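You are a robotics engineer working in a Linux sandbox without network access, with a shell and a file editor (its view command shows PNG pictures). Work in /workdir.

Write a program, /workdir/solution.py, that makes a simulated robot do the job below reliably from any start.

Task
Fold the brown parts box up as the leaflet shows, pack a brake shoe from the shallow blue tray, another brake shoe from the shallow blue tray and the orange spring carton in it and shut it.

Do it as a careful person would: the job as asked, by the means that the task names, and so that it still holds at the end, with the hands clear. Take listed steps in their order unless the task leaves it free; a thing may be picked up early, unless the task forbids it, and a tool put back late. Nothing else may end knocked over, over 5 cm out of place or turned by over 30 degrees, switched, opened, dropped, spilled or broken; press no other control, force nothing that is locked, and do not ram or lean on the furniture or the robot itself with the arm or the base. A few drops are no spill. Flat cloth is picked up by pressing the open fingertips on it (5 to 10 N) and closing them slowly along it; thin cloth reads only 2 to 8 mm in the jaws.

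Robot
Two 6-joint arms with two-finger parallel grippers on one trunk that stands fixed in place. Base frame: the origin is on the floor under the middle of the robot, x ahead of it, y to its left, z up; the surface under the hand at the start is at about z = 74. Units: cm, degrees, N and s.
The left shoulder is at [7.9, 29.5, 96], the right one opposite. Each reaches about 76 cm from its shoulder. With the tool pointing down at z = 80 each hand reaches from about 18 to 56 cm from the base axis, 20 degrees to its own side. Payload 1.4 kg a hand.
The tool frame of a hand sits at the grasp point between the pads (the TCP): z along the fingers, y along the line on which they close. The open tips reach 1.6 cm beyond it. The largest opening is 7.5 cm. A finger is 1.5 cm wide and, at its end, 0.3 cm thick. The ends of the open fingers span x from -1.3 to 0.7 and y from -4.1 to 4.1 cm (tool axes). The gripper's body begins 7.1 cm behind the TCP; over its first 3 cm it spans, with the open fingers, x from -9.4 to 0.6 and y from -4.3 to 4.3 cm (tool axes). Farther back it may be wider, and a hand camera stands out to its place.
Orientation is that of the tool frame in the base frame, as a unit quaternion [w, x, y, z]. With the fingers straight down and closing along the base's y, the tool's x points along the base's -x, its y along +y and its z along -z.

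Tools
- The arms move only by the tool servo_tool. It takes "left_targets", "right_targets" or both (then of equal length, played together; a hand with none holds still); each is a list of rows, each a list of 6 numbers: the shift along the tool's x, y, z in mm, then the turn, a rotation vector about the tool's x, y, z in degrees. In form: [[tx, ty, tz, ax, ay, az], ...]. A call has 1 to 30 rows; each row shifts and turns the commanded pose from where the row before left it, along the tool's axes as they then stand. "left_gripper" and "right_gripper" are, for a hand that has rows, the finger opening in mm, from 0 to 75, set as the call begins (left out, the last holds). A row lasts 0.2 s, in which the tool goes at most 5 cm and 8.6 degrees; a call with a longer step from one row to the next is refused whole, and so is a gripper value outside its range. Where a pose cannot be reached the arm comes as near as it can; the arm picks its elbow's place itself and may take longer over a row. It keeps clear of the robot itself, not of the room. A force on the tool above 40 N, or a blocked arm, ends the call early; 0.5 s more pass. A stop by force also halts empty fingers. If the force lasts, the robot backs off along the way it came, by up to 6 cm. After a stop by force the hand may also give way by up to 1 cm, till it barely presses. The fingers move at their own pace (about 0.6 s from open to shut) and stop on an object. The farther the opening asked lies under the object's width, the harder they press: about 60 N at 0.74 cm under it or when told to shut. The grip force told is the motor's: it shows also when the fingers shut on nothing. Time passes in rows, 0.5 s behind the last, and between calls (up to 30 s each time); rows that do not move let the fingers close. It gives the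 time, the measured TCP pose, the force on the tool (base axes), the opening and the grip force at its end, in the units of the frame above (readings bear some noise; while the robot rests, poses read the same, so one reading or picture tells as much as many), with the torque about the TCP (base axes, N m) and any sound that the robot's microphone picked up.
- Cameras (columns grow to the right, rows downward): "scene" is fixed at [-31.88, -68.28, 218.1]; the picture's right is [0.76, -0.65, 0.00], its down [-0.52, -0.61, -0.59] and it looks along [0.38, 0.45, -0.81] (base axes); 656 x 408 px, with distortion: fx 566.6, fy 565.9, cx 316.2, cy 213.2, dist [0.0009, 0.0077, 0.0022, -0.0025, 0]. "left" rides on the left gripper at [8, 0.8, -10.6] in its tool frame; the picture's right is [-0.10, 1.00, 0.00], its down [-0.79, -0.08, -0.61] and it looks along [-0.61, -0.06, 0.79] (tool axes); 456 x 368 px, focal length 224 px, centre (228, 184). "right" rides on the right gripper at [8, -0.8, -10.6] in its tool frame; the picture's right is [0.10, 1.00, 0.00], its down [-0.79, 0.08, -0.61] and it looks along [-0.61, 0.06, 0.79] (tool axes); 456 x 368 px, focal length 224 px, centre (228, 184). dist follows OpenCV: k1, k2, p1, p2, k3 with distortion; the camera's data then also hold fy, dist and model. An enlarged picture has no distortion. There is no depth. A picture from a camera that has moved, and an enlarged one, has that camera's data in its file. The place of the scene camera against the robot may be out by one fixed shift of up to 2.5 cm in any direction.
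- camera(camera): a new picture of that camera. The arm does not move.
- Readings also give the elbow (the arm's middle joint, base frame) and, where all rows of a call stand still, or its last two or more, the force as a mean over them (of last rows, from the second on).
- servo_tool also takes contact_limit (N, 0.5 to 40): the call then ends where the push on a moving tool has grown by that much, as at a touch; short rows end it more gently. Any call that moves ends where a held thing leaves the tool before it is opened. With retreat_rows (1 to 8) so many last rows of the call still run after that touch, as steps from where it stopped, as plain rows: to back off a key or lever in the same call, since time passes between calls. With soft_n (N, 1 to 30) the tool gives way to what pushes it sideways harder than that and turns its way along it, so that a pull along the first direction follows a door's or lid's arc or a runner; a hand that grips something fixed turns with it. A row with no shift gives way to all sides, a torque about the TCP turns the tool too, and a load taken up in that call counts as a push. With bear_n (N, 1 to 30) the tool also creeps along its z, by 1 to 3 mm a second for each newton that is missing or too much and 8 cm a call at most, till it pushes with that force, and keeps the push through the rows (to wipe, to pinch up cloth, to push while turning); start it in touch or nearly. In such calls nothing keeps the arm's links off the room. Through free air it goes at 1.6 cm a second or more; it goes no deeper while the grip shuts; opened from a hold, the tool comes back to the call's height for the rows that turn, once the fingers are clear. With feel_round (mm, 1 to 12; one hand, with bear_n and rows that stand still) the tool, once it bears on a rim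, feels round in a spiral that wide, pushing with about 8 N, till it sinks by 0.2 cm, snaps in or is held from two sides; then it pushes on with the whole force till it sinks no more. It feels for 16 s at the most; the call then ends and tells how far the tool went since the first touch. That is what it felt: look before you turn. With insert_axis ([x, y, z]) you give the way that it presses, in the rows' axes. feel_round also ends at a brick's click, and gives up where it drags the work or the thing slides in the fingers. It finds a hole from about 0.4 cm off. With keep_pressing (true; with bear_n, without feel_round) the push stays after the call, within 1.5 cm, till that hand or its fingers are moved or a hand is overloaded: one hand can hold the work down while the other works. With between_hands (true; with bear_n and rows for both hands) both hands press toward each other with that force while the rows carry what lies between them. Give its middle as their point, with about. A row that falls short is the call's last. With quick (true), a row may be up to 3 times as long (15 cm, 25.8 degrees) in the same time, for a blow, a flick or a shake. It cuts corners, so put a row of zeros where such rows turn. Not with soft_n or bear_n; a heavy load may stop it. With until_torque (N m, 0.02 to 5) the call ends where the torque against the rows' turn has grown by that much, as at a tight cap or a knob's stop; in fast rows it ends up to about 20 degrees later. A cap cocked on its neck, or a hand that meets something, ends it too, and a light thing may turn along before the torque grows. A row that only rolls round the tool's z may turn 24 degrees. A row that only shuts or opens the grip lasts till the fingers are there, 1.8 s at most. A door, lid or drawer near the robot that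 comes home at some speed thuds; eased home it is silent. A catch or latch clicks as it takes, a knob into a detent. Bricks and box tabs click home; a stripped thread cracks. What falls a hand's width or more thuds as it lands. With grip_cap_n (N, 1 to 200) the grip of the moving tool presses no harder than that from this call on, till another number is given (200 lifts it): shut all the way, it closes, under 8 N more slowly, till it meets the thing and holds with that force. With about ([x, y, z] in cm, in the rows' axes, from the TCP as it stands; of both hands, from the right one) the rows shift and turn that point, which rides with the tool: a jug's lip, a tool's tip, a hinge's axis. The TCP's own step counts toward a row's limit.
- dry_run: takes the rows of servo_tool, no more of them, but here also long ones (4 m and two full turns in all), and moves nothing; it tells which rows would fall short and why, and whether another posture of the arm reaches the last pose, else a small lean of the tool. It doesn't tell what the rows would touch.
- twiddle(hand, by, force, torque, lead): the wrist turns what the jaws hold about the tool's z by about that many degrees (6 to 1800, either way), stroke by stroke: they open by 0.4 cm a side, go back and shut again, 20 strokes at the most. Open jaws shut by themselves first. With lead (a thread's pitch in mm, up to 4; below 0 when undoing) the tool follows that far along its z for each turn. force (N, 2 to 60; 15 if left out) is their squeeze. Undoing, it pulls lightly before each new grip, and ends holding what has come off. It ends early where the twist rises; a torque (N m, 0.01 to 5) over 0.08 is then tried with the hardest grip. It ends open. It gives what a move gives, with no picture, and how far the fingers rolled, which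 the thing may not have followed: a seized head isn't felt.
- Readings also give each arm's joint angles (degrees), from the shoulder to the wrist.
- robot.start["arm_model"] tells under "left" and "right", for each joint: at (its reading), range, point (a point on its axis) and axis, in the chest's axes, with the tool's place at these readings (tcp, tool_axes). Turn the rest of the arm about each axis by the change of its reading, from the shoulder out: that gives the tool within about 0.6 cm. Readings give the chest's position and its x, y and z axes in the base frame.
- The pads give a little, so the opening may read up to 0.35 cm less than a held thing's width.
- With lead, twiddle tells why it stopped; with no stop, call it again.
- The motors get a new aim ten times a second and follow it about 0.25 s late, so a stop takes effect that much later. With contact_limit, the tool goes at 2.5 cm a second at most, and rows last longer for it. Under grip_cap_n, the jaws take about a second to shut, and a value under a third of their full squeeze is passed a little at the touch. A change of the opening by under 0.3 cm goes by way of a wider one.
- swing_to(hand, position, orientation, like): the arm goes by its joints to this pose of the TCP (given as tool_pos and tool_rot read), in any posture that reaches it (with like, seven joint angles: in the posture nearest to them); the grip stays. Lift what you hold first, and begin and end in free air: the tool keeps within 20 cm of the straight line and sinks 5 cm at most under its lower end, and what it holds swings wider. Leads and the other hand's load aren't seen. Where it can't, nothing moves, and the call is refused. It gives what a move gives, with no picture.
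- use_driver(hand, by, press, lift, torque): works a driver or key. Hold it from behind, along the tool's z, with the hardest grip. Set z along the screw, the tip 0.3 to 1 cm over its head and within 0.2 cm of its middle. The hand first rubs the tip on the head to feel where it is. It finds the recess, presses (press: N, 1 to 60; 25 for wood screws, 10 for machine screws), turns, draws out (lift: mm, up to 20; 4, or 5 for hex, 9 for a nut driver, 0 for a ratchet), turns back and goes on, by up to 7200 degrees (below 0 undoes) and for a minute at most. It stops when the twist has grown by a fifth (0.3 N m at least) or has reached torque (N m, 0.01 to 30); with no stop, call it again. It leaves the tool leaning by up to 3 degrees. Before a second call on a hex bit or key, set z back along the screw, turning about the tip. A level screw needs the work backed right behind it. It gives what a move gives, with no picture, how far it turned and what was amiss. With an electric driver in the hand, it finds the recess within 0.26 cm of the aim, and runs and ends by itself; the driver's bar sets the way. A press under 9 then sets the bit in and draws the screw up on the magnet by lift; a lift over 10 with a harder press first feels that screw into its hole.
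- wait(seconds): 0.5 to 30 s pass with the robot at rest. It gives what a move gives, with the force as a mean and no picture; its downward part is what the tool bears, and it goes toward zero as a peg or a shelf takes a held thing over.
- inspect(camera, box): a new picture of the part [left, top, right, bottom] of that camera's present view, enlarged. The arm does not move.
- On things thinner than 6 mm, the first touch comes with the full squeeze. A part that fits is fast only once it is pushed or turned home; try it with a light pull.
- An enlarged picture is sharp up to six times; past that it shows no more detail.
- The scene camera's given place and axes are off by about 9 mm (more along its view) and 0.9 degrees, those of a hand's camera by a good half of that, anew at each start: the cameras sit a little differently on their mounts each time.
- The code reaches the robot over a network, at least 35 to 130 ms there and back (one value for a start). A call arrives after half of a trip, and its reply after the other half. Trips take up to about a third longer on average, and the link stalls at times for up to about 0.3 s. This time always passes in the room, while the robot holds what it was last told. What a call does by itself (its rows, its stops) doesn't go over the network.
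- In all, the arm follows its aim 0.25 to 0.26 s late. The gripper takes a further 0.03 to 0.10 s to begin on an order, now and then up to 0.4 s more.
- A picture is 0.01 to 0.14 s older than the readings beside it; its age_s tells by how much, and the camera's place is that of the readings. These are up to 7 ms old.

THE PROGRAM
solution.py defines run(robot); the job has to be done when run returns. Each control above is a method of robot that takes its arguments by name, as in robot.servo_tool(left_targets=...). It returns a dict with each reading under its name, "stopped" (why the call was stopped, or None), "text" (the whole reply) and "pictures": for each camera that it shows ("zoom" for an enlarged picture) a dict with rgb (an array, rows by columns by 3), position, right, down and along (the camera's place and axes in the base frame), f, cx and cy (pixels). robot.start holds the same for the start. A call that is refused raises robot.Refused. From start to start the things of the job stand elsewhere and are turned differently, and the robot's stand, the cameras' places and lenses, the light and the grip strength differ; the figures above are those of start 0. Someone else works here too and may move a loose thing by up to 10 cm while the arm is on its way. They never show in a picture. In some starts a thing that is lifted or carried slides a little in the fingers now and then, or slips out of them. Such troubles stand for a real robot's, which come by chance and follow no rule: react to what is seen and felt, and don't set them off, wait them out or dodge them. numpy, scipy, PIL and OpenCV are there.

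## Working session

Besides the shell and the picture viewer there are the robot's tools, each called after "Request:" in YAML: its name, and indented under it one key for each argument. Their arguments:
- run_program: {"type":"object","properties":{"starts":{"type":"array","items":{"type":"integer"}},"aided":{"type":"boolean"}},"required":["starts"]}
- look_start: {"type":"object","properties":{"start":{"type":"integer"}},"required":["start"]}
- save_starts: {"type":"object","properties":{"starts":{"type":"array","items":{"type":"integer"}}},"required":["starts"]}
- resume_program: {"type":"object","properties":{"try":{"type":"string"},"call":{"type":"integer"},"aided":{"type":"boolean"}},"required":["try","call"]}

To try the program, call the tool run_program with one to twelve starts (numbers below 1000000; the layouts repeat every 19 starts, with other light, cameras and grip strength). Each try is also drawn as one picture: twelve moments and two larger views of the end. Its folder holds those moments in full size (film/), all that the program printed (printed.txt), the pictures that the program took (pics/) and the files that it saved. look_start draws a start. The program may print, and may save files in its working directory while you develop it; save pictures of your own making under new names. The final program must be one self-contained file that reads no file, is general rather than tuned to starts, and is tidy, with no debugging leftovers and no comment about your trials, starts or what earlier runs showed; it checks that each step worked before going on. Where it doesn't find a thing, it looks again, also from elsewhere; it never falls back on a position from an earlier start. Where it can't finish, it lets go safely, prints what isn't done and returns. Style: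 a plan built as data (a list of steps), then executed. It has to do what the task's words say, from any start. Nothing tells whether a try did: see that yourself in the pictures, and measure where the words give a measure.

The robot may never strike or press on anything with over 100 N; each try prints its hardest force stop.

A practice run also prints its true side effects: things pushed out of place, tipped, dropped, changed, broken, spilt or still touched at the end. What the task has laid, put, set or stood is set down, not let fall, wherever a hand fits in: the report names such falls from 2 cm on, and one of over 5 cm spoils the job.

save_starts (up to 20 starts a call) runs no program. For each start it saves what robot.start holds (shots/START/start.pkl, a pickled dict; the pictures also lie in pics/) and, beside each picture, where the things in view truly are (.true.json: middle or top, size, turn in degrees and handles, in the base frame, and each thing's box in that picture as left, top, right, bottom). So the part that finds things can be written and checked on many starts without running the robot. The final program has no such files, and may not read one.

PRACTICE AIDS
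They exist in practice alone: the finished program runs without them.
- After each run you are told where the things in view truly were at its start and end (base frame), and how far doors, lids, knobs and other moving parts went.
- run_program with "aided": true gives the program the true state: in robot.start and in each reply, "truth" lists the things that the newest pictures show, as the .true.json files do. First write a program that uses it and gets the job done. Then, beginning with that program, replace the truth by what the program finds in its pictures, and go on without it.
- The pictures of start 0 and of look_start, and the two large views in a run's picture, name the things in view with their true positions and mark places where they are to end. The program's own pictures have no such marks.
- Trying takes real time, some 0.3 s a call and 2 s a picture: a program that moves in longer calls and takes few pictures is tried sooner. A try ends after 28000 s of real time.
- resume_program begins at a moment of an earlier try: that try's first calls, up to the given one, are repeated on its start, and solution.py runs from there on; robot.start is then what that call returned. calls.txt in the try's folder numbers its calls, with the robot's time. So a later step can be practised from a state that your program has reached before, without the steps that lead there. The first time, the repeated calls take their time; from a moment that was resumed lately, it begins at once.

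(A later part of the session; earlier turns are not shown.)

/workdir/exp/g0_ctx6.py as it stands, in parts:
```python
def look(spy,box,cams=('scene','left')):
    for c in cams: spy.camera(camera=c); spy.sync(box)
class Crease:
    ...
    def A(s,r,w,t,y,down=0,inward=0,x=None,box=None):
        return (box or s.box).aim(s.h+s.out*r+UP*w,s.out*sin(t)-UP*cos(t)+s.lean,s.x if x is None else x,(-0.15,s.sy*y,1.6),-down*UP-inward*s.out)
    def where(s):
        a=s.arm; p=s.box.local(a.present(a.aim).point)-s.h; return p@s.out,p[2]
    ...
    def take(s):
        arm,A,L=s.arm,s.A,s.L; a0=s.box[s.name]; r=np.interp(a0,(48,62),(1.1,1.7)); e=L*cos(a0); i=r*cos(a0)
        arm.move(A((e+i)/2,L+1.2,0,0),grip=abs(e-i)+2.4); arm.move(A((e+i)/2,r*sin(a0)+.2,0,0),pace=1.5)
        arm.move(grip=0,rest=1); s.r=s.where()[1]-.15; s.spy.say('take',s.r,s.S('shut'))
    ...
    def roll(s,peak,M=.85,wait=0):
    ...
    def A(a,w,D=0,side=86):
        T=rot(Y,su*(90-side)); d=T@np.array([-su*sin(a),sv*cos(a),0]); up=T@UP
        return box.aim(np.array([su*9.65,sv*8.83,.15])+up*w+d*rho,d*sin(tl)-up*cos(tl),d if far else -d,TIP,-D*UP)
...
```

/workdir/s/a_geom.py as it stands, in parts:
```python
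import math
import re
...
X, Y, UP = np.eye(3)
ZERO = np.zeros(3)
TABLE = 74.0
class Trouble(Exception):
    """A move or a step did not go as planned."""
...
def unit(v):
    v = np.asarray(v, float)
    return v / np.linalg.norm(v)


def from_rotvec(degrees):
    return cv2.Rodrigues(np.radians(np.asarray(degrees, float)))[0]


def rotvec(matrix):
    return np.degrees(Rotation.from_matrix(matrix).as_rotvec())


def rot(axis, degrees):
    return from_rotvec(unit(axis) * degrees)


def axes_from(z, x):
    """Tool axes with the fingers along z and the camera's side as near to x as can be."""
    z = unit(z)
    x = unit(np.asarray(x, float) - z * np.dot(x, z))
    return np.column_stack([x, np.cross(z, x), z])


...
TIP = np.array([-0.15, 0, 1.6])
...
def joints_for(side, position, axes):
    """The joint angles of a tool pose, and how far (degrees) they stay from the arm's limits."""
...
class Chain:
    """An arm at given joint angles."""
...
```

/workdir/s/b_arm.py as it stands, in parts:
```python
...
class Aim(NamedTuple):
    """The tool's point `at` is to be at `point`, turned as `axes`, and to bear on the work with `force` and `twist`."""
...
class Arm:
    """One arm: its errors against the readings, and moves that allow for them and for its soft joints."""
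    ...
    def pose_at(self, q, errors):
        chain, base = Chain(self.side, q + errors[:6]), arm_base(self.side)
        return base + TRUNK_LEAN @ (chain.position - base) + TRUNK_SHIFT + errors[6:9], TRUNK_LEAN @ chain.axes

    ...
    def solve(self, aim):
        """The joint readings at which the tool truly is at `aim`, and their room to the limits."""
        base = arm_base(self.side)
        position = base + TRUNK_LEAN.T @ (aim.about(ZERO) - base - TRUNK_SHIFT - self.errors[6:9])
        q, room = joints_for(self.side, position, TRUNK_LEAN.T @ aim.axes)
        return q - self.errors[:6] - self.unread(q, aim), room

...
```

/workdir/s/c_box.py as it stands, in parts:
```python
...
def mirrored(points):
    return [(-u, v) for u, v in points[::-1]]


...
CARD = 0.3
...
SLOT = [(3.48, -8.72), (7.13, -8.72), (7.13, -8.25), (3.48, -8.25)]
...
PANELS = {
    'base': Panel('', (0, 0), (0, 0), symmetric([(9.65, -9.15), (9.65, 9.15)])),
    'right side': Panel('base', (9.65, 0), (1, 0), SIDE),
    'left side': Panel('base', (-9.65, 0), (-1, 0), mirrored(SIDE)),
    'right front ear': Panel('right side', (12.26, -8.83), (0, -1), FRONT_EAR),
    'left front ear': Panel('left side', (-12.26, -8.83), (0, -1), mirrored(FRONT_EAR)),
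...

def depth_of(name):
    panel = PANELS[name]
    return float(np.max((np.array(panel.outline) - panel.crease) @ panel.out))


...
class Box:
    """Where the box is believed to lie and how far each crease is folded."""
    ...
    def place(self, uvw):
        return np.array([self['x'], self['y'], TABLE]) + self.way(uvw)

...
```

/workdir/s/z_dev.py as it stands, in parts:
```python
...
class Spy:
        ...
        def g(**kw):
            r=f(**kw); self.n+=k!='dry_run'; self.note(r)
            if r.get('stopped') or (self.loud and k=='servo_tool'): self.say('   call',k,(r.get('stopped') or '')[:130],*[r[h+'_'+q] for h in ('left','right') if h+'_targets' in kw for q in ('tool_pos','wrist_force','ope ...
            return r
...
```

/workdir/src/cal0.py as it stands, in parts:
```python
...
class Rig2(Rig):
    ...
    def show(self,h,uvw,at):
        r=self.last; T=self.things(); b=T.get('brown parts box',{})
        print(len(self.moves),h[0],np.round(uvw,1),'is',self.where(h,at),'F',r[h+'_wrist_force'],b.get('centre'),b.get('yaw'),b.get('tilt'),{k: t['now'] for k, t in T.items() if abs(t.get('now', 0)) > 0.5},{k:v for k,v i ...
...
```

View /tmp/m.png

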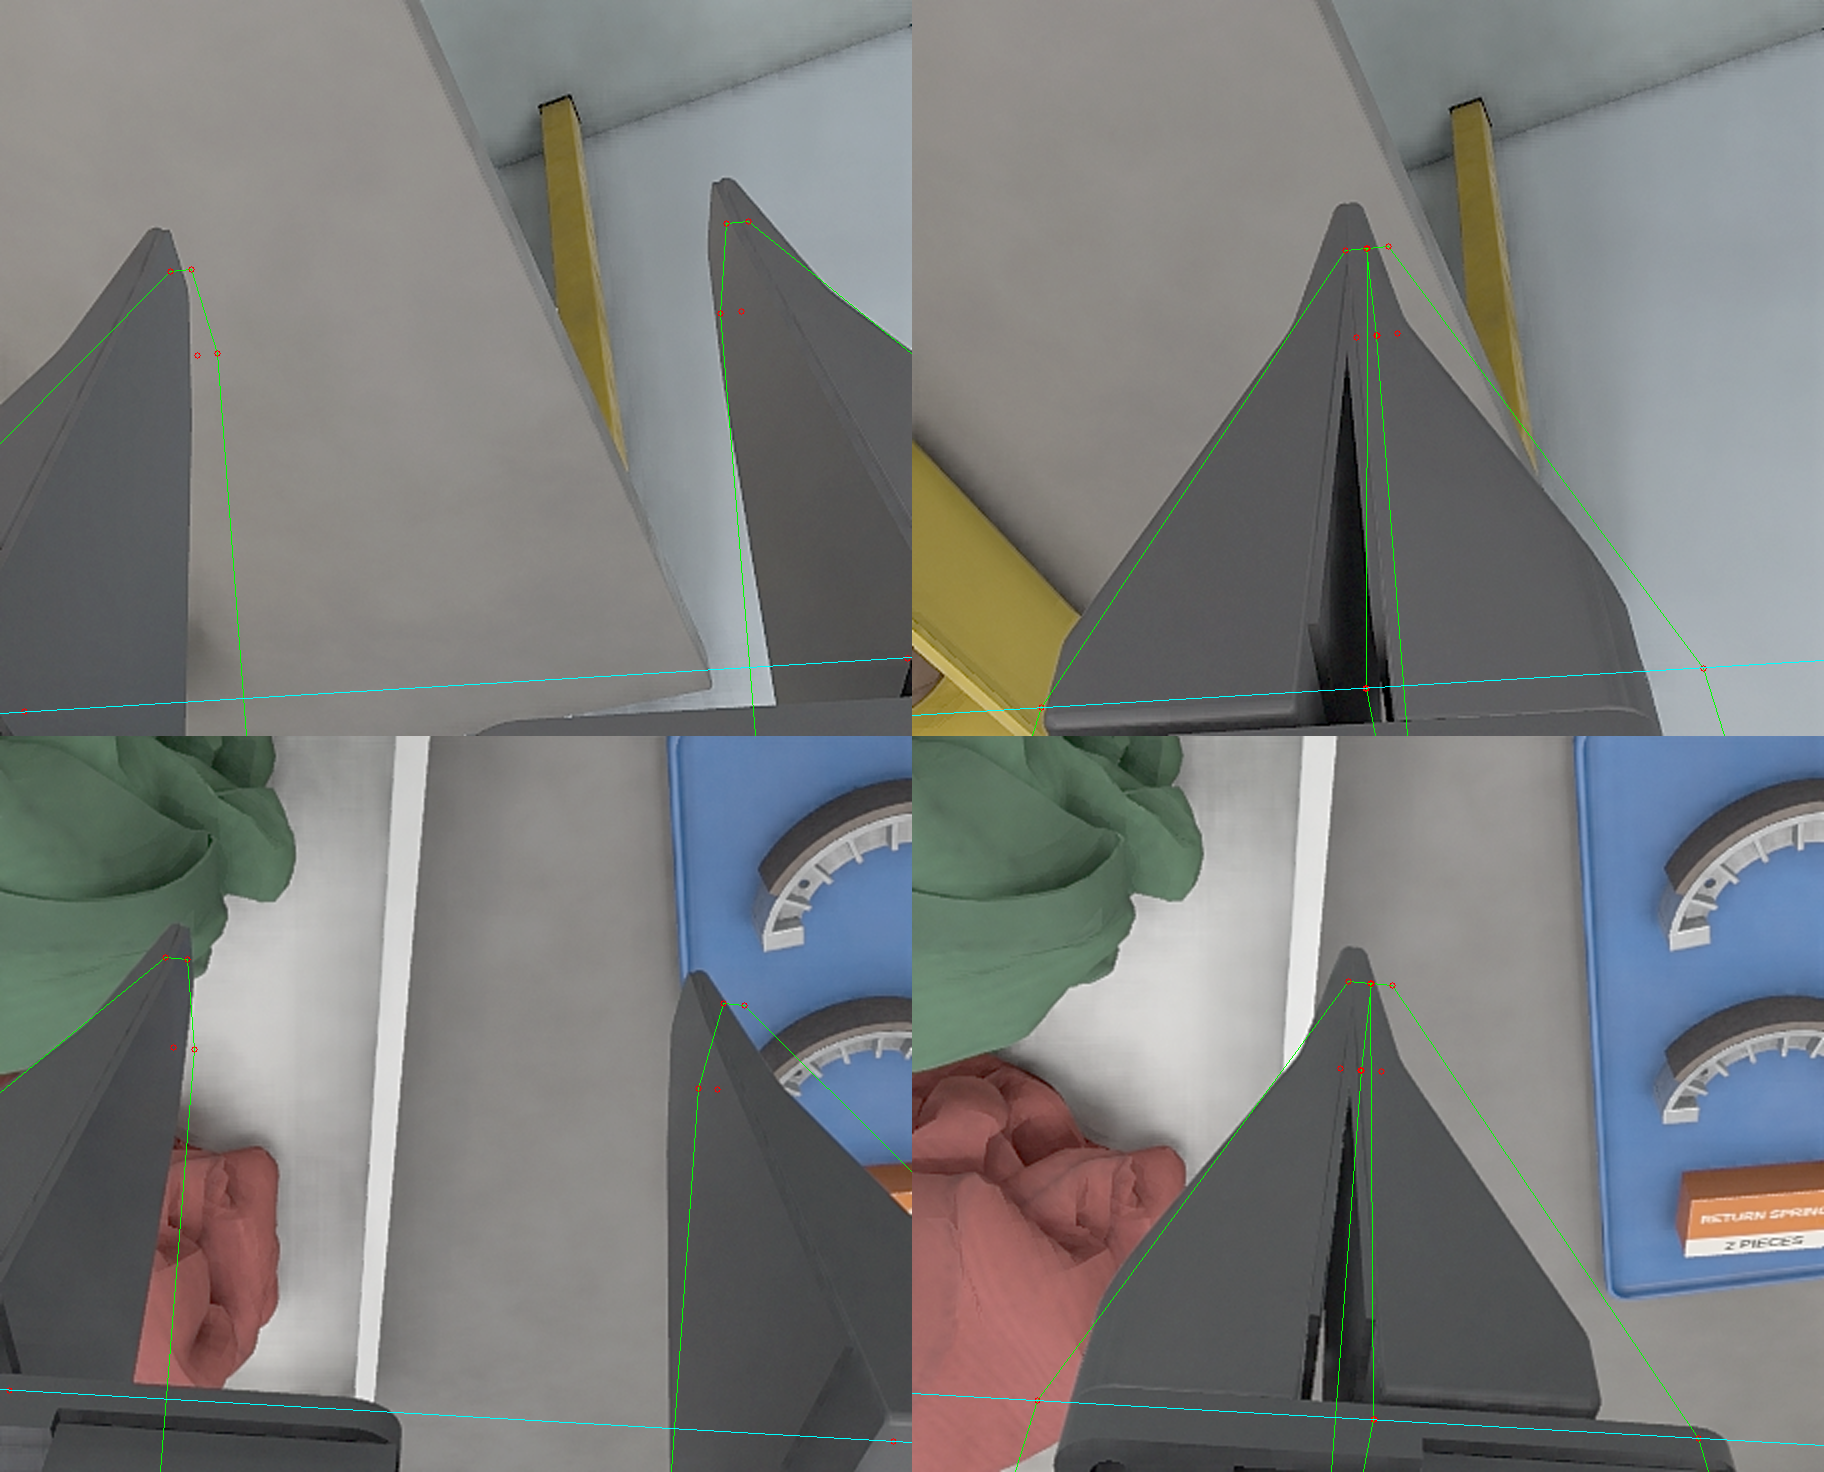

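```bash
cd /workdir && cat > /tmp/t2.py <<'E'
exec(open('s/a_geom.py').read()); exec(open('s/b_arm.py').read()); exec(open('s/c_box.py').read())
import pickle,json
np.set_printoptions(suppress=True,precision=2,linewidth=200)
for n in range(19):
    d=pickle.load(open(f'shots/{n}/start.pkl','rb'))
    T={t['name']:t for c in ('scene','left','right') for t in json.load(open(f'shots/{n}/pics/000_{c}.true.json'))['things']}
    b=T['brown parts box']; box=Box(*b['centre'][:2],b['yaw']); o=[]
    for h in ('left','right'):
        pic=d['pictures'][h]; C=np.c_[pic['right'],pic['down'],pic['along']]; c=pic['position']
        m=np.zeros((368,456),np.uint8)
        for p in PANELS.values():
            q=(np.array([box.place((*uv,.3)) for uv in p.outline])-c)@C
            if q[:,2].min()>1: cv2.fillPoly(m,[(q[:,:2]/q[:,2:]*224.3+[228,184]).astype(np.int32)],1)
        f=cv2.GaussianBlur(pic['rgb'].astype(np.float32),(0,0),.8); l=np.log(f+4)
        a=l[...,0]-l[...,2]; g=l[...,1]-(l[...,0]+l[...,2])/2
        I=cv2.erode(m,np.ones((41,41)))>0; O=(cv2.dilate(m,np.ones((71,71)))>0)&(cv2.dilate(m,np.ones((41,41)))==0); I[150:]=0; O[150:]=0
        F=np.zeros_like(I); F[325:345,180:280]=1
        o+=['| c',np.percentile(a[I],[3,50,97]) if I.any() else '',np.round(np.median(g[I]),2),'t',np.percentile(a[O],[50,90]),np.round(np.median(g[O]),2),'f',np.round(np.median(a[F]),2)]
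    print(n,*o)
E
python3 /tmp/t2.py 2>/dev/null
```

```text
0 | c [0.41 0.43 0.45] 0.05 t [0.06 0.08] 0.0 f -0.03 | c [0.42 0.46 0.48] 0.04 t [0.09 0.1 ] -0.01 f 0.0
1 | c [0.4  0.42 0.44] 0.04 t [-0.78 -0.62] -0.05 f -0.01 | c [0.48 0.52 0.54] 0.04 t [-0.52 -0.28] -0.07 f 0.08
2 | c [0.43 0.45 0.48] 0.03 t [0.1  0.11] -0.02 f 0.03 | c [0.15 0.45 0.48] 0.06 t [0.11 0.11] 0.01 f 0.03
3 | c [0.47 0.5  0.52] 0.04 t [0.13 0.14] -0.0 f 0.06 | c [0.39 0.44 0.46] 0.05 t [0.07 0.08] 0.01 f -0.01
4 | c [0.46 0.49 0.51] 0.07 t [0.12 0.13] 0.02 f 0.0 | c [0.47 0.5  0.52] 0.07 t [0.13 0.14] 0.02 f 0.04
5 | c [0.53 0.55 0.57] 0.05 t [0.19 0.19] 0.0 f 0.1 | c [0.54 0.57 0.59] 0.07 t [0.21 0.22] 0.03 f 0.11
6 | c [0.46 0.49 0.51] 0.04 t [0.13 0.13] 0.0 f 0.06 | c [0.24 0.54 0.56] 0.02 t [0.19 0.2 ] -0.02 f 0.12
```

```bash
cd /workdir && python3 - <<'E'
s=open('s/c_box.py').read()
i=s.index('def depth_of')
s=s[:i]+'''POSE = ('x', 'y', 'yaw')
STATE = POSE + tuple(PANELS)[1:]
SET = 0.59  # the share of its deepest fold that a crease keeps when it was held there


def lineage(name):
    return [name] + lineage(PANELS[name].parent) if name else []


class Blank:
    """The flat blank as a map of its panels, and points along their rims."""
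    SCALE, CORNER, SPACING = 25, np.array([-15.2, -20.6]), 0.5

    def __init__(self):
        self.map = np.full((57 * self.SCALE, 31 * self.SCALE), 255, np.uint8)
        shapes = [(index, panel.outline, index) for index, panel in enumerate(PANELS.values())]
        shapes += [(0, SLOT, 255), (0, mirrored(SLOT), 255)]
        for _, outline, label in shapes:
            corners = ((np.array(outline) - self.CORNER) * self.SCALE - 0.5) * 16
            cv2.fillPoly(self.map, [corners.astype(np.int32)], label, shift=4)
        rims = []
        for index, outline, _ in shapes:
            for start, end in zip(np.array(outline), np.roll(outline, -1, axis=0)):
                count = int(np.linalg.norm(end - start) / self.SPACING)
                for share in (np.arange(count) + 0.5) / max(count, 1):
                    point = np.append(start + (end - start) * share, CARD / 2)
                    out = np.cross(np.append(unit(end - start), 0), UP)
                    rims.append((index, point, -out if self.panel_at(point + 0.1 * out) == index else out))
        self.owner, self.points, self.outs = map(np.array, zip(*rims))
        self.cut = self.panel_at(self.points + 0.1 * self.outs) == 255
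        self.moves = np.array([[key in POSE or key in lineage(name) for key in STATE] for name in PANELS])[self.owner]
        self.solids = [np.array([(u, v, w) for u, v in panel.outline for w in (0, CARD)]) for panel in PANELS.values()]

    def panel_at(self, points):
        cells = np.clip((points[..., :2] - self.CORNER) * self.SCALE, 0, np.array(self.map.shape[::-1]) - 1).astype(int)
        return self.map[cells[..., 1], cells[..., 0]]


BLANK = Blank()


class Shape:
    """The box in space for given values of STATE."""

    def __init__(self, values):
        placed = {'base': (rot(UP, values[2]), np.array([values[0], values[1], TABLE]))}
        hinges = [(UP, placed['base'][1])]
        for name, angle in zip(STATE[3:], values[3:]):
            panel = PANELS[name]
            turn, shift = placed[panel.parent]
            axis, pivot = np.array([panel.out[1], -panel.out[0], 0.0]), np.array([*panel.crease, CARD / 2])
            folded = turn @ from_rotvec(axis * angle)
            placed[name] = folded, shift + (turn - folded) @ pivot
            hinges.append((turn @ axis, shift + turn @ pivot))
        self.turns, self.shifts = map(np.array, zip(*placed.values()))
        self.axes, self.pivots = map(np.array, zip(*hinges))
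        turns = self.turns[BLANK.owner]
        self.points = np.einsum('nij,nj->ni', turns, BLANK.points) + self.shifts[BLANK.owner]
        self.outs, self.normals = np.einsum('nij,nj->ni', turns, BLANK.outs), turns[:, :, 2]

    def solids(self):
        return [solid @ turn.T + shift for solid, turn, shift in zip(BLANK.solids, self.turns, self.shifts)]

    def reach(self, origin, rays):
        """How far each ray gets before it meets a panel, as a multiple of its length."""
        starts = np.einsum('pji,pj->pi', self.turns, origin - self.shifts)[:, None]
        ways = rays @ self.turns
        lengths = (CARD / 2 - starts[..., 2]) / (ways[..., 2] + 1e-9)
        met = BLANK.panel_at(starts + ways * lengths[..., None]) == np.arange(len(PANELS))[:, None]
        return np.where(met & (lengths > 0), lengths, np.inf).min(axis=0)

    def slopes(self, which, gradients):
        """How far the rim points `which` move along their `gradients` for a change in each value."""
        turning = np.cross(self.points[which], gradients) @ self.axes.T - gradients @ np.cross(self.axes, self.pivots).T
        return np.column_stack([gradients[:, :2], np.radians(turning)]) * BLANK.moves[which]


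class Box:
    """Where the box is believed to lie, how far each crease is folded, and what may have changed since the last look."""

    def __init__(self):
        self.values = np.zeros(len(STATE))
        self.doubts = np.zeros(len(STATE))

    def __getitem__(self, key):
        return self.values[STATE.index(key)]

    def expect(self, key, value, doubt):
        self.values[STATE.index(key)], self.doubts[STATE.index(key)] = value, doubt

    def doubt(self, keys, doubt):
        for key in keys:
            self.expect(key, self[key], doubt)

    def way(self, uvw):
        return rot(UP, self['yaw']) @ np.asarray(uvw, float)

    def place(self, uvw):
        return np.array([self['x'], self['y'], TABLE]) + self.way(uvw)

    def local(self, point):
        return rot(UP, -self['yaw']) @ (point - self.place(ZERO))

    def aim(self, uvw, z, x, at=TIP, force=ZERO):
        return Aim(self.place(uvw), axes_from(self.way(z), self.way(x)), np.asarray(at, float), self.way(force))
'''
import shutil,os
os.makedirs('old',exist_ok=True)
for f in ('a_geom','b_arm','c_box','z_dev'): shutil.copy(f's/{f}.py',f'old/{f}.py')
open('s/c_box.py','w').write(s.replace("}\n\n\nPOSE","}\nPOSE"))
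E
cat > s/d_eye.py <<'E'


# ---------------------------------------------------------------- seeing

CAMERA_MOUNT = {'left': ((7.97, 0.785, -10.68), (-28.47, -31.37, 91.78)),
                'right': ((7.95, -0.786, -10.71), (-30.56, -27.71, 81.11))}
FINGER = np.array([(0.6, 0, 1.6), (0.6, 0.3, 1.6), (-0.9, 0, 1.6), (-0.9, 0.3, 1.6), (0.6, 0, -5.5), (0.6, 2.6, -4.8),
                   (-9.4, 0, -5.2), (-9.4, 2.8, -5.2), (0.6, 2.8, -7.3)])
PALM = np.array(list(itertools.product((-9.4, 0.7), (-4.8, 4.8), (-9.0, -5.4))))
JOINT_SCATTER = np.array([0.08, 0.08, 0.1, 0.2, 0.2, 0.2])  # degrees that the arm's model leaves open


def sample(picture, spots):
    """The picture's values at `spots` (rows by columns by 2), and zero outside it."""
    return cv2.remap(picture, spots.astype(np.float32), None, cv2.INTER_LINEAR) if spots.size else spots[..., 0]


class View:
    """A new picture of a hand's camera, or of a `part` of it, and what its pixels show."""

    def __init__(self, arm, part=None):
        reply = arm.robot.inspect(camera=arm.name, box=part) if part else arm.robot.camera(camera=arm.name)
        picture = reply['pictures']['zoom' if part else arm.name]
        for each in (arm, arm.other):
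            each.take(reply)
        self.arm, self.joints = arm, arm.joints(arm.aim)
        self.focal, self.centre = picture['f'], np.array([picture['cx'], picture['cy']]) - 0.5
        self.rgb = cv2.GaussianBlur(np.asarray(picture['rgb'], np.float32), (0, 0), 0.7)
        self.size = self.rgb.shape[:2]
        self.place(arm.errors)

    def pose(self, errors):
        position, axes = self.arm.pose_at(self.joints, errors)
        offset, turn = CAMERA_MOUNT[self.arm.name]
        return position + axes @ (offset + errors[9:12]), axes @ from_rotvec(errors[12:]) @ from_rotvec(turn)

    def place(self, errors):
        self.position, self.axes = self.pose(errors)

    @functools.cached_property
    def sway(self):
        """The camera's shift and turn for a change in each of the arm's errors."""
        position, axes = self.pose(self.arm.errors)
        poses = [self.pose(self.arm.errors + change) for change in 0.01 * np.eye(15)]
        return 100 * np.array([[*(p - position), *np.radians(rotvec(a @ axes.T))] for p, a in poses]).T

    def project(self, points):
        seen = (points - self.position) @ self.axes
        return seen[..., :2] / np.maximum(seen[..., 2:], 1.0) * self.focal + self.centre

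    def rays(self, spots):
        return (spots - self.centre) / self.focal @ self.axes[:, :2].T + self.axes[:, 2]

    def on_level(self, spots, height):
        rays = self.rays(spots)
        return self.position + rays * (height - self.position[2]) / np.minimum(rays[..., 2:], -0.01)

    def slopes(self, points, ways):
        """How far the points' pictures move along `ways` as the points move, and as the arm's errors change."""
        seen = (points - self.position) @ self.axes
        tilt = -np.sum(ways * seen[:, :2], axis=1) / seen[:, 2]
        gradients = np.column_stack([ways, tilt]) @ self.axes.T * self.focal / seen[:, 2:]
        return gradients, -np.column_stack([gradients, np.cross(points - self.position, gradients)]) @ self.sway

    def cover(self, solids):
        mask = np.zeros(self.size, np.uint8)
        for solid in solids:
            if ((solid - self.position) @ self.axes[:, 2]).max() > 1:
                cv2.fillConvexPoly(mask, cv2.convexHull((self.project(solid) * 16).astype(np.int32)), 1, shift=4)
        return mask

    @functools.cached_property
    def free(self):
        """1 where neither hand is in the way."""
        cube, solids = np.array(list(itertools.product((-1, 1), repeat=3))), []
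        for arm in (self.arm, self.arm.other):
            position, axes = arm.pose_at(arm.joints(arm.aim), arm.errors)
            parts = [(FINGER + Y * arm.opening / 2) * (1, side, 1) for side in (1, -1)] + [PALM]
            if arm is not self.arm:
                parts += [cube * (4, 4, 8) + (-4.4, 0, -16), cube * (5.5, 2.8, 2.8) + (5.5, 0, -11.5)]
                joints = Chain(arm.side, arm.joints()).points
                solids += [np.vstack([cube * 5 + a, cube * 5 + b]) for a, b in zip(joints[2:4], joints[3:5])]
            solids += [position + part @ axes.T for part in parts]
        return 1 - cv2.dilate(self.cover(solids), np.ones((11, 11))).astype(np.float32)

    @functools.cached_property
    def colours(self):
        """Red, green and blue, weighed so that the gripper's body is grey."""
        body = self.rgb[-45:-10, 170:290].mean(axis=(0, 1)) + 2
        return cv2.split((self.rgb + 2) * (body[1] / body))

    @functools.cached_property
    def tint(self):
        """How much a pixel leans to red rather than blue, and to green rather than either."""
        red, green, blue = np.log(self.colours)
        return red - blue, green - (red + blue) / 2

    @functools.cached_property
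    def card(self):
        """From 1 for card to -1 for anything else, and 0 where a hand is in the way."""
        warm, green = self.tint
        off_hue = np.abs(green - 0.11 * warm) - 0.07 - 0.09 * warm
        return np.clip(np.minimum((warm - 0.27) / 0.12, -off_hue / 0.04), -1, 1) * self.free

    @functools.cached_property
    def flutes(self):
        """Up to 1 on the dark flutes that show in the card's cut edges."""
        dark = cv2.morphologyEx(np.log(self.colours[0] + 10), cv2.MORPH_BLACKHAT, np.ones((7, 7)))
        near_card = cv2.dilate(self.card, np.ones((5, 5))) > 0
        return np.tanh(cv2.GaussianBlur(dark * near_card * self.free, (0, 0), 1.2) / 0.3)

    def rims(self, shape):
        """The rim points that make the box's outline and those whose cut edge shows: numbers, places, ways out."""
        sight = self.position - shape.points
        distance = np.linalg.norm(sight, axis=1)
        facing, flat = (np.sum(sight * way, axis=1) / distance for way in (shape.outs, shape.normals))
        points = shape.points + shape.normals * (np.sign(flat) * (facing < 0) * CARD / 2)[:, None]
        spots = self.project(points)
        ways = (self.project(points + 0.1 * np.cross(shape.normals, shape.outs)) - spots) @ [[0, 1], [-1, 0]]
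        ways *= (np.sign(flat) / (np.linalg.norm(ways, axis=1) + 1e-9))[:, None]
        seen = np.flatnonzero((sample(self.free, spots[None])[0] > 0.99) & (sight @ self.axes[:, 2] < -5))
        beyond = [shape.reach(self.position, self.rays(spots[seen] + gap * ways[seen])) for gap in (1.5, 4)]
        cut = seen[BLANK.cut[seen] & (facing * CARD * self.focal / distance > 1.2)[seen]]
        cut = cut[(points[cut, 2] > TABLE + 1) & (shape.reach(self.position, -sight[cut]) > 1 - 0.3 / distance[cut])]
        return seen[np.isinf(beyond).all(axis=0)], cut, points, ways

    def mismatch(self, shape):
        """Less, the more card the shape covers and the more flutes lie on its cut edges."""
        _, cut, points, _ = self.rims(shape)
        lengths = BLANK.SPACING * self.focal / np.linalg.norm(points[cut] - self.position, axis=1)
        flutes = (sample(self.flutes, self.project(points[cut])[None])[0] - 0.3) @ lengths
        return -(float(np.sum(self.card[self.cover(shape.solids()) > 0])) + 4 * flutes) / 40

    def edges(self, shape, span):
        """Seeks the rims up to `span` pixels from where they should be: their numbers, places, ways out and offsets."""
        outline, cut, points, ways = self.rims(shape)
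        steps = np.arange(-span, span + 1.0)

        def across(picture, which, offsets):
            return sample(picture, self.project(points[which])[:, None] + ways[which, None] * offsets[..., None])

        fall = sum(across(self.card, outline, steps - gap) - across(self.card, outline, steps + gap)
                   for gap in (0.5, 1.5, 2.5, 3.5)) / 8
        best = np.argmax(fall - 0.2 * (steps / span) ** 2, axis=1)
        brown = across(self.colours[0] - 1.08 * self.colours[2], outline, steps[best, None] + np.arange(-3, 4))
        share = np.clip((brown - brown[:, -1:]) / np.maximum(brown[:, :1] - brown[:, -1:], 3), -0.2, 1.2)
        sharp = np.take_along_axis(fall, best[:, None], 1)[:, 0] > 0.6
        offsets = (steps[best] - 3.5 + share.sum(axis=1))[sharp]

        cut = np.setdiff1d(cut, outline)
        dark = across(self.flutes, cut, steps) - 0.2 * (steps / span) ** 2
        nearby = steps[np.argmax(dark, axis=1), None] + np.arange(-2, 3)
        weights = across(self.flutes, cut, nearby) ** 4 + 1e-9
        fluted = dark.max(axis=1, initial=0) > 0.35
        which = np.concatenate([outline[sharp], cut[fluted]])
        return which, points[which], ways[which], np.append(offsets, np.average(nearby, 1, weights)[fluted])

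    def agreement(self, shape):
        """The share of card in what the shape covers, the share of its outline that is seen, and that outline's length."""
        covered = self.card[cv2.erode(self.cover(shape.solids()), np.ones((3, 3))) * self.free > 0]
        outline, (which, _, _, offsets) = self.rims(shape)[0], self.edges(shape, 4)
        return np.array([np.sum(covered > -0.5), covered.size, np.isin(which[np.abs(offsets) < 2], outline).sum(), outline.size])


class Sight:
    """Fits the box, and at first also the arms' errors, to what the hands' cameras show."""
    DRIFT = np.array([0.4, 0.4, 1.5] + [1.0] * (len(STATE) - 3))
    ARM_DOUBTS = np.array([0.45] * 3 + [1.8] * 3 + [0.4, 0.4, 0.25] + [0.5] * 3 + [0.35, 0.35, 1.0])

    def __init__(self, box, arms):
        self.box, self.arms = box, arms
        self.places = {arm.name: len(STATE) + 15 * index + np.arange(15) for index, arm in enumerate(arms)}
        self.spread = np.diag(np.concatenate([box.doubts, self.ARM_DOUBTS, self.ARM_DOUBTS]) ** 2)

    def belief(self):
        return np.concatenate([self.box.values] + [arm.errors for arm in self.arms])

    def believe(self, values, spread):
        self.box.values, self.box.doubts = values[:len(STATE)], np.zeros(len(STATE))
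        self.spread = spread[:len(self.spread), :len(self.spread)]
        for arm in self.arms:
            arm.errors = values[self.places[arm.name]]

    def settle(self):
        """Takes the arms' errors as known from now on."""
        self.spread[len(STATE):] = self.spread[:, len(STATE):] = 0

    def fingertips(self, arm):
        """Finds how the camera sits on the hand from where the open fingertips show in front of the card."""
        view = View(arm, [114, 92, 342, 276])
        dark = view.rgb[..., 0] < (np.percentile(view.rgb[..., 0], 80) + np.percentile(view.rgb[..., 0], 8)) / 2
        parts = cv2.connectedComponents(cv2.morphologyEx(dark.astype(np.uint8), cv2.MORPH_OPEN, np.ones((3, 3))))[1]
        rows, columns = np.nonzero(np.isin(parts, parts[-1]) & (parts > 0))
        position, axes = arm.pose_at(view.joints, arm.errors)
        points = position + np.array([(0.53, side * (arm.opening / 2 + 0.15), 1.5) for side in (1, -1)]) @ axes.T
        offsets = []
        for spot in view.project(points):
            near = np.abs(columns - spot[0]) < 70
            top = rows[near].min(initial=view.size[0])
            if abs(top - spot[1]) > 70:
                raise Trouble(f'the {arm.name} fingertips do not show')
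            offsets += [columns[near & (rows < top + 4)].mean() - spot[0], top - spot[1]]
        slopes = np.zeros((4, len(self.spread)))
        slopes[:, self.places[arm.name][9:]] = view.slopes(np.repeat(points, 2, 0), np.vstack([np.eye(2)] * 2))[1][:, 9:]
        gain = self.spread @ slopes.T @ np.linalg.inv(slopes @ self.spread @ slopes.T + 0.8 ** 2 * np.eye(4))
        self.believe(self.belief() + gain @ offsets, self.spread - gain @ slopes @ self.spread)

    @staticmethod
    def search(views, start, doubts):
        """Tries other values for what is in much doubt, in ever finer steps; gives the best and their mismatch."""
        def cost(values):
            shape = Shape(values)
            return sum(view.mismatch(shape) for view in views) + np.log1p(((values - start) / (doubts + 0.01)) ** 2).sum()

        best, least = start, cost(start)
        for fineness, tries in ((0.6, range(-4, 5)), (0.3, (-2, -1, 1, 2)), (0.15, (-2, -1, 1, 2)), (0.07, (-2, -1, 1, 2))):
            for index in np.flatnonzero(doubts * fineness > np.minimum(Sight.DRIFT * 2, 2) * [0.35, 0.35, *[1] * 15]):
                for values in [best + count * fineness * doubts * np.eye(len(STATE))[index] for count in tries if count]:
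                    mismatch = cost(values)
                    if mismatch < least:
                        best, least = values, mismatch
        return best, least

    def refine(self, views, start, doubts):
        """Moves the rims onto the edges in the views, weighed against what was believed; gives values and spread."""
        size = len(self.spread)
        prior = np.append(self.belief(), np.zeros(6 * len(views)))
        spread = np.diag(np.concatenate([doubts, np.zeros(30), *[JOINT_SCATTER] * len(views)]) ** 2)
        spread[:size, :size] += self.spread
        values = np.concatenate([start, prior[len(STATE):]])
        for span in (30, 20, 12, 8, 5, 4, 4, 0):
            for index, view in enumerate(views):
                view.place(values[self.places[view.arm.name]] + np.append(values[size + 6 * index:][:6], np.zeros(9)))
            if not span:
                break
            shape, normal, pull = Shape(values), 0, 0
            for index, view in enumerate(views):
                which, points, ways, offsets = view.edges(shape, span)
                gradients, by_errors = view.slopes(points, ways)
                slopes = np.zeros((len(which), len(prior)))
                slopes[:, :len(STATE)] = shape.slopes(which, gradients)
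                slopes[:, self.places[view.arm.name]] = by_errors
                slopes[:, size + 6 * index:size + 6 * index + 6] = by_errors[:, :6]
                weighed = slopes.T / (3 * ((span / 5) ** 2 + offsets ** 2))
                normal, pull = normal + weighed @ slopes, pull + weighed @ (offsets + slopes @ (values - prior))
            narrowed = np.linalg.solve(np.eye(len(prior)) + spread @ normal, spread)
            values = prior + narrowed @ pull
        return values, narrowed

    def fit(self, views, doubts):
        """Takes up what the views show, if the box's model can be made to agree with them."""
        values, spread = self.refine(views, self.search(views, self.box.values, doubts)[0], doubts)
        card, covered, found, outline = sum(view.agreement(Shape(values)) for view in views)
        self.quality = card / (covered + 1), found / (outline + 1), found
        agrees = card > 0.9 * covered and found > 0.6 * outline and found > 25
        if agrees:
            self.believe(values, spread)
        return agrees
E
sed -i 's/^import math$/import functools\nimport itertools\nimport math/' s/a_geom.py
cat > /tmp/lib.py <<'E'
import glob,pickle,time,sys,json
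for f in sorted(glob.glob('/workdir/s/[a-y]_*.py')): exec(compile(open(f).read(),f,'exec'))
np.set_printoptions(suppress=True,precision=2,linewidth=200)
def overlay(view,values,sc=2):
    im=cv2.resize(np.clip(view.rgb*(.6+.4*view.free[...,None]),0,255).astype(np.uint8),None,fx=sc,fy=sc,interpolation=cv2.INTER_CUBIC)
    sh=Shape(values); o,c,P,W=view.rims(sh); S=view.project(P)
    w,p,ways,off=view.edges(sh,4); good=set(w[abs(off)<2])
    for i in set(o)|set(c): cv2.circle(im,tuple(int(v) for v in ((S[i]+.5)*sc-.5).round()),1,((0,255,0) if i in o else (0,255,255)) if i in good else (255,0,0) if i in o else (255,0,255),-1)
    return im
def sheet(ims,cols=3,out='/tmp/m.png'):
    ims=list(ims)
    while len(ims)%cols and len(ims)>cols: ims.append(ims[0]*0)
    cv2.imwrite(out,np.vstack([np.hstack(ims[i:i+cols]) for i in range(0,len(ims),cols)])[...,::-1])
E
cat > /tmp/t3.py <<'E'
exec(open('/tmp/lib.py').read())
CAL=eval(open('old/z_dev.py').read().split('CAL=')[1].split('SHORT')[0])
for n in (7,8,12,1):
    L=pickle.load(open(f'runs/005_start{n}/log.pkl','rb'))
    class Rb:
        start=L[0]['read']
        def camera(s,camera,**k): return dict(s.l['read'],pictures={camera:s.l['pic'],'zoom':s.l['pic']})
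        inspect=camera
    rb=Rb(); A={h:Arm(rb,h) for h in ('left','right')}; A['left'].other,A['right'].other=A['right'],A['left']
    box=Box(); b=[t for t in L[0]['truth'] if t['name']=='brown parts box'][0]
    box.values[:3]=b['centre'][0]+1,b['centre'][1]-1,b['yaw']+3
    S=Sight(box,list(A.values())); d=np.zeros(17); d[:3]=3,3,8; t=time.time(); ims=[];Q=[]
    for h in A:
        for l in [l for l in L if l['cam']==h and not l['tag']][:12]:
            rb.l=l; v=View(A[h]); ok=S.fit([v],d); d=np.zeros(17); Q.append([ok,*S.quality]); ims.append(overlay(v,box.values))
        print(n,h,A[h].errors,'\n   old',np.array(CAL[n][h=='right'][:9]))
    print(box.values[:3],b['centre'],b['yaw'],np.min(Q,0),np.mean(Q,0),time.time()-t)
sheet(ims[2::14],2)
E
python3 /tmp/t3.py
```

```text
7 left [ 0.01 -0.04 -0.02 -1.41  0.76  0.29  0.01 -0.02 -0.   -0.56  0.34 -0.21  0.14  0.17 -0.38] 
   old [-0.06  0.39 -0.3  -1.37  0.91  0.25 -0.39 -0.21  0.15]
7 right [ 0.23  0.05  0.05  0.24  1.95 -1.89  0.09  0.26 -0.03  0.   -0.19  0.33  0.27  0.67 -0.43] 
   old [ 0.61 -0.12 -0.07  0.44  1.94 -1.21  0.26  0.48 -0.28]
[31.06 19.91  7.19] [30.8, 20.2, 74.1] 7.0 [ 1.    0.99  0.69 46.  ] [  1.     1.     0.91 110.33] 1.2478587627410889
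8 left [-0.03  0.13  0.01 -0.13  2.39  1.37  0.02 -0.03  0.07  0.12 -0.14 -0.74 -0.03  0.15 -0.27] 
   old [ 0.5   0.08  0.15 -0.27  2.23  0.83  0.29 -0.19  0.02]
8 right [-0.29  0.09  0.2   2.36 -2.26 -0.54  0.59 -0.03  0.02  0.29 -0.08  0.2   0.16 -0.38 -0.1 ] 
   old [-0.86  0.11 -0.03  2.62 -2.36 -0.44  0.96  0.02 -0.26]
[36.67 15.33 16.56] [37.4, 15.0, 74.1] 16.0 [ 1.    0.99  0.76 46.  ] [  1.    1.    0.9 117.5] 1.1728184223175049
12 left [-0.02 -0.24  0.51 -2.03 -1.26  2.37  0.01 -0.01  0.08 -0.35 -0.11 -0.08 -0.25  0.08 -0.62] 
   old [-0.5  -0.13  0.65 -2.25 -1.17  1.52 -0.43  0.32  0.22]
12 right [-0.19  0.17 -0.25 -0.09 -0.17  0.25  0.04 -0.17  0.05  0.44  0.22 -0.9   0.54 -0.3  -0.1 ] 
   old [ 0.19  0.09 -0.21  0.   -0.19  0.19  0.07 -0.05  0.1 ]
[33.42 17.57 -4.03] [33.1, 17.9, 74.1] -4.0 [0. 0. 0. 0.] [  0.92   0.95   0.88 112.71] 1.1580743789672852
1 left [ 0.01 -0.24  0.21 -2.19  2.16  2.22  0.01 -0.02  0.06 -0.08 -0.5  -0.13 -0.08 -0.08 -0.29] 
   old [ 0.23 -0.32  0.44 -2.53  2.14  1.33 -0.64 -0.2   0.08]
1 right [-0.07 -0.24  0.13 -0.74 -0.68  1.92  0.23  0.04  0.02  0.72  0.05 -0.31 -0.21 -0.23  0.45] 
   old [ 0.02 -0.06 -0.36 -0.47 -0.49  1.23 -0.2  -0.18 -0.2 ]
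[30.41 16.19 -7.05] [30.0, 16.0, 74.1] -7.0 [ 1.    0.99  0.74 68.  ] [  1.     1.     0.92 131.25] 1.2140252590179443
```

```bash
cd /workdir && cat > /tmp/t4.py <<'E'
exec(open('/tmp/lib.py').read())
for n in range(19):
    T=[]
    for c in ('scene','left','right'):
        for t in json.load(open(f'shots/{n}/pics/000_{c}.true.json'))['things']:
            if 'centre' in t and not any(u['name']==t['name'] and u['centre']==t['centre'] for u in T): T.append(t)
    b=[t for t in T if t['name']=='brown parts box'][0]; o=[]
    for t in sorted([t for t in T if t['name'] in('brake shoe','orange spring carton')],key=lambda t:t['centre'][0]):
        d=rot(UP,t['yaw'])@X; best=None
        for a in range(0,31,3):
          for p in range(0,46,5):
            for sa,sp,sx in itertools.product((1,-1),repeat=3):
                R=axes_from(-UP,d*sx)@rot(Y,p*sp+1e-9); R=rot(d,a*sa+1e-9)@R
                if not best and joints_for(-1,np.array(t['centre'])-R@[0,0,1],R)[1]>3: best=(a,p*sp)
        o.append('%s(%.0f,%.0f,%.0f)%s'%(t['name'][0],*t['centre'][:2],t['yaw'],'' if best==(0,0) else best))
    print(n,b['centre'][:2],b['yaw'],*o)
print({t['name'] for t in T})
E
python3 /tmp/t4.py
```

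```text
0 [37.0, 21.0] 15.0 o(23,-13,-93) b(33,-13,-93) b(42,-13,-86)
1 [30.0, 16.0] -7.0 o(24,-14,-106) b(34,-16,-106) b(43,-18,-99)
2 [38.5, 23.3] 3.0 o(25,-9,-106) b(34,-11,-106) b(43,-13,-99)
3 [34.9, 12.5] -13.0 o(30,-22,-96) b(39,-23,-96) b(49,-23,-89)
4 [35.9, 16.4] -12.0 b(27,-23,88) b(37,-24,81) o(46,-25,81)
5 [27.2, 23.4] -19.0 b(32,-14,70) b(41,-17,63) o(50,-21,63)
6 [35.8, 14.8] 21.0 b(32,-23,-96) b(41,-23,-89)
7 [30.8, 20.2] 7.0 o(28,-19,-86) b(38,-18,-86) b(47,-16,-79)
8 [37.4, 15.0] 16.0 o(40,-23,-85) b(49,-21,-85) b(58,-20,-78)(3, 0)
9 [33.6, 25.7] 12.0 o(26,-14,-88) b(36,-13,-88) b(45,-12,-81)
10 [30.0, 10.1] 13.0 o(28,-28,-97) b(38,-29,-97) b(47,-30,-90)
11 [45.2, 24.9] 31.0 o(38,-9,-106) b(47,-11,-106) b(56,-13,-99)
12 [33.1, 17.9] -4.0 b(37,-21,109) b(46,-19,102) o(55,-16,102)
13 [28.9, 23.2] -20.0 o(28,-12,-104) b(38,-14,-104) b(47,-15,-97)
14 [25.9, 13.6] -1.0 o(24,-24,-84) b(33,-22,-84) b(43,-20,-77)
15 [28.7, 26.6] 19.0 o(29,-5,-178) b(30,-15,-178) b(31,-24,-171)
16 [34.6, 24.8] -34.0 o(32,-14,-89) b(42,-14,-89) b(51,-13,-82)
17 [37.9, 22.6] 8.0 o(30,-16,-94) b(39,-16,-94) b(48,-16,-87)
18 [40.8, 26.2] 1.0 b(45,-8,95) b(55,-8,88) o(64,-7,88)(15, 25)
{'brown parts box left side', 'brown parts box right side', 'brown parts box front wall', 'large white tub', 'brown parts box wall top', 'brown parts box inner wall', 'orange spring carton', 'brown parts box left front ear', 'brown parts box right front ear', 'brown parts box', 'brake shoe', 'green t-shirt', 'brown parts box left back ear', 'brown parts box back wall'}
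```

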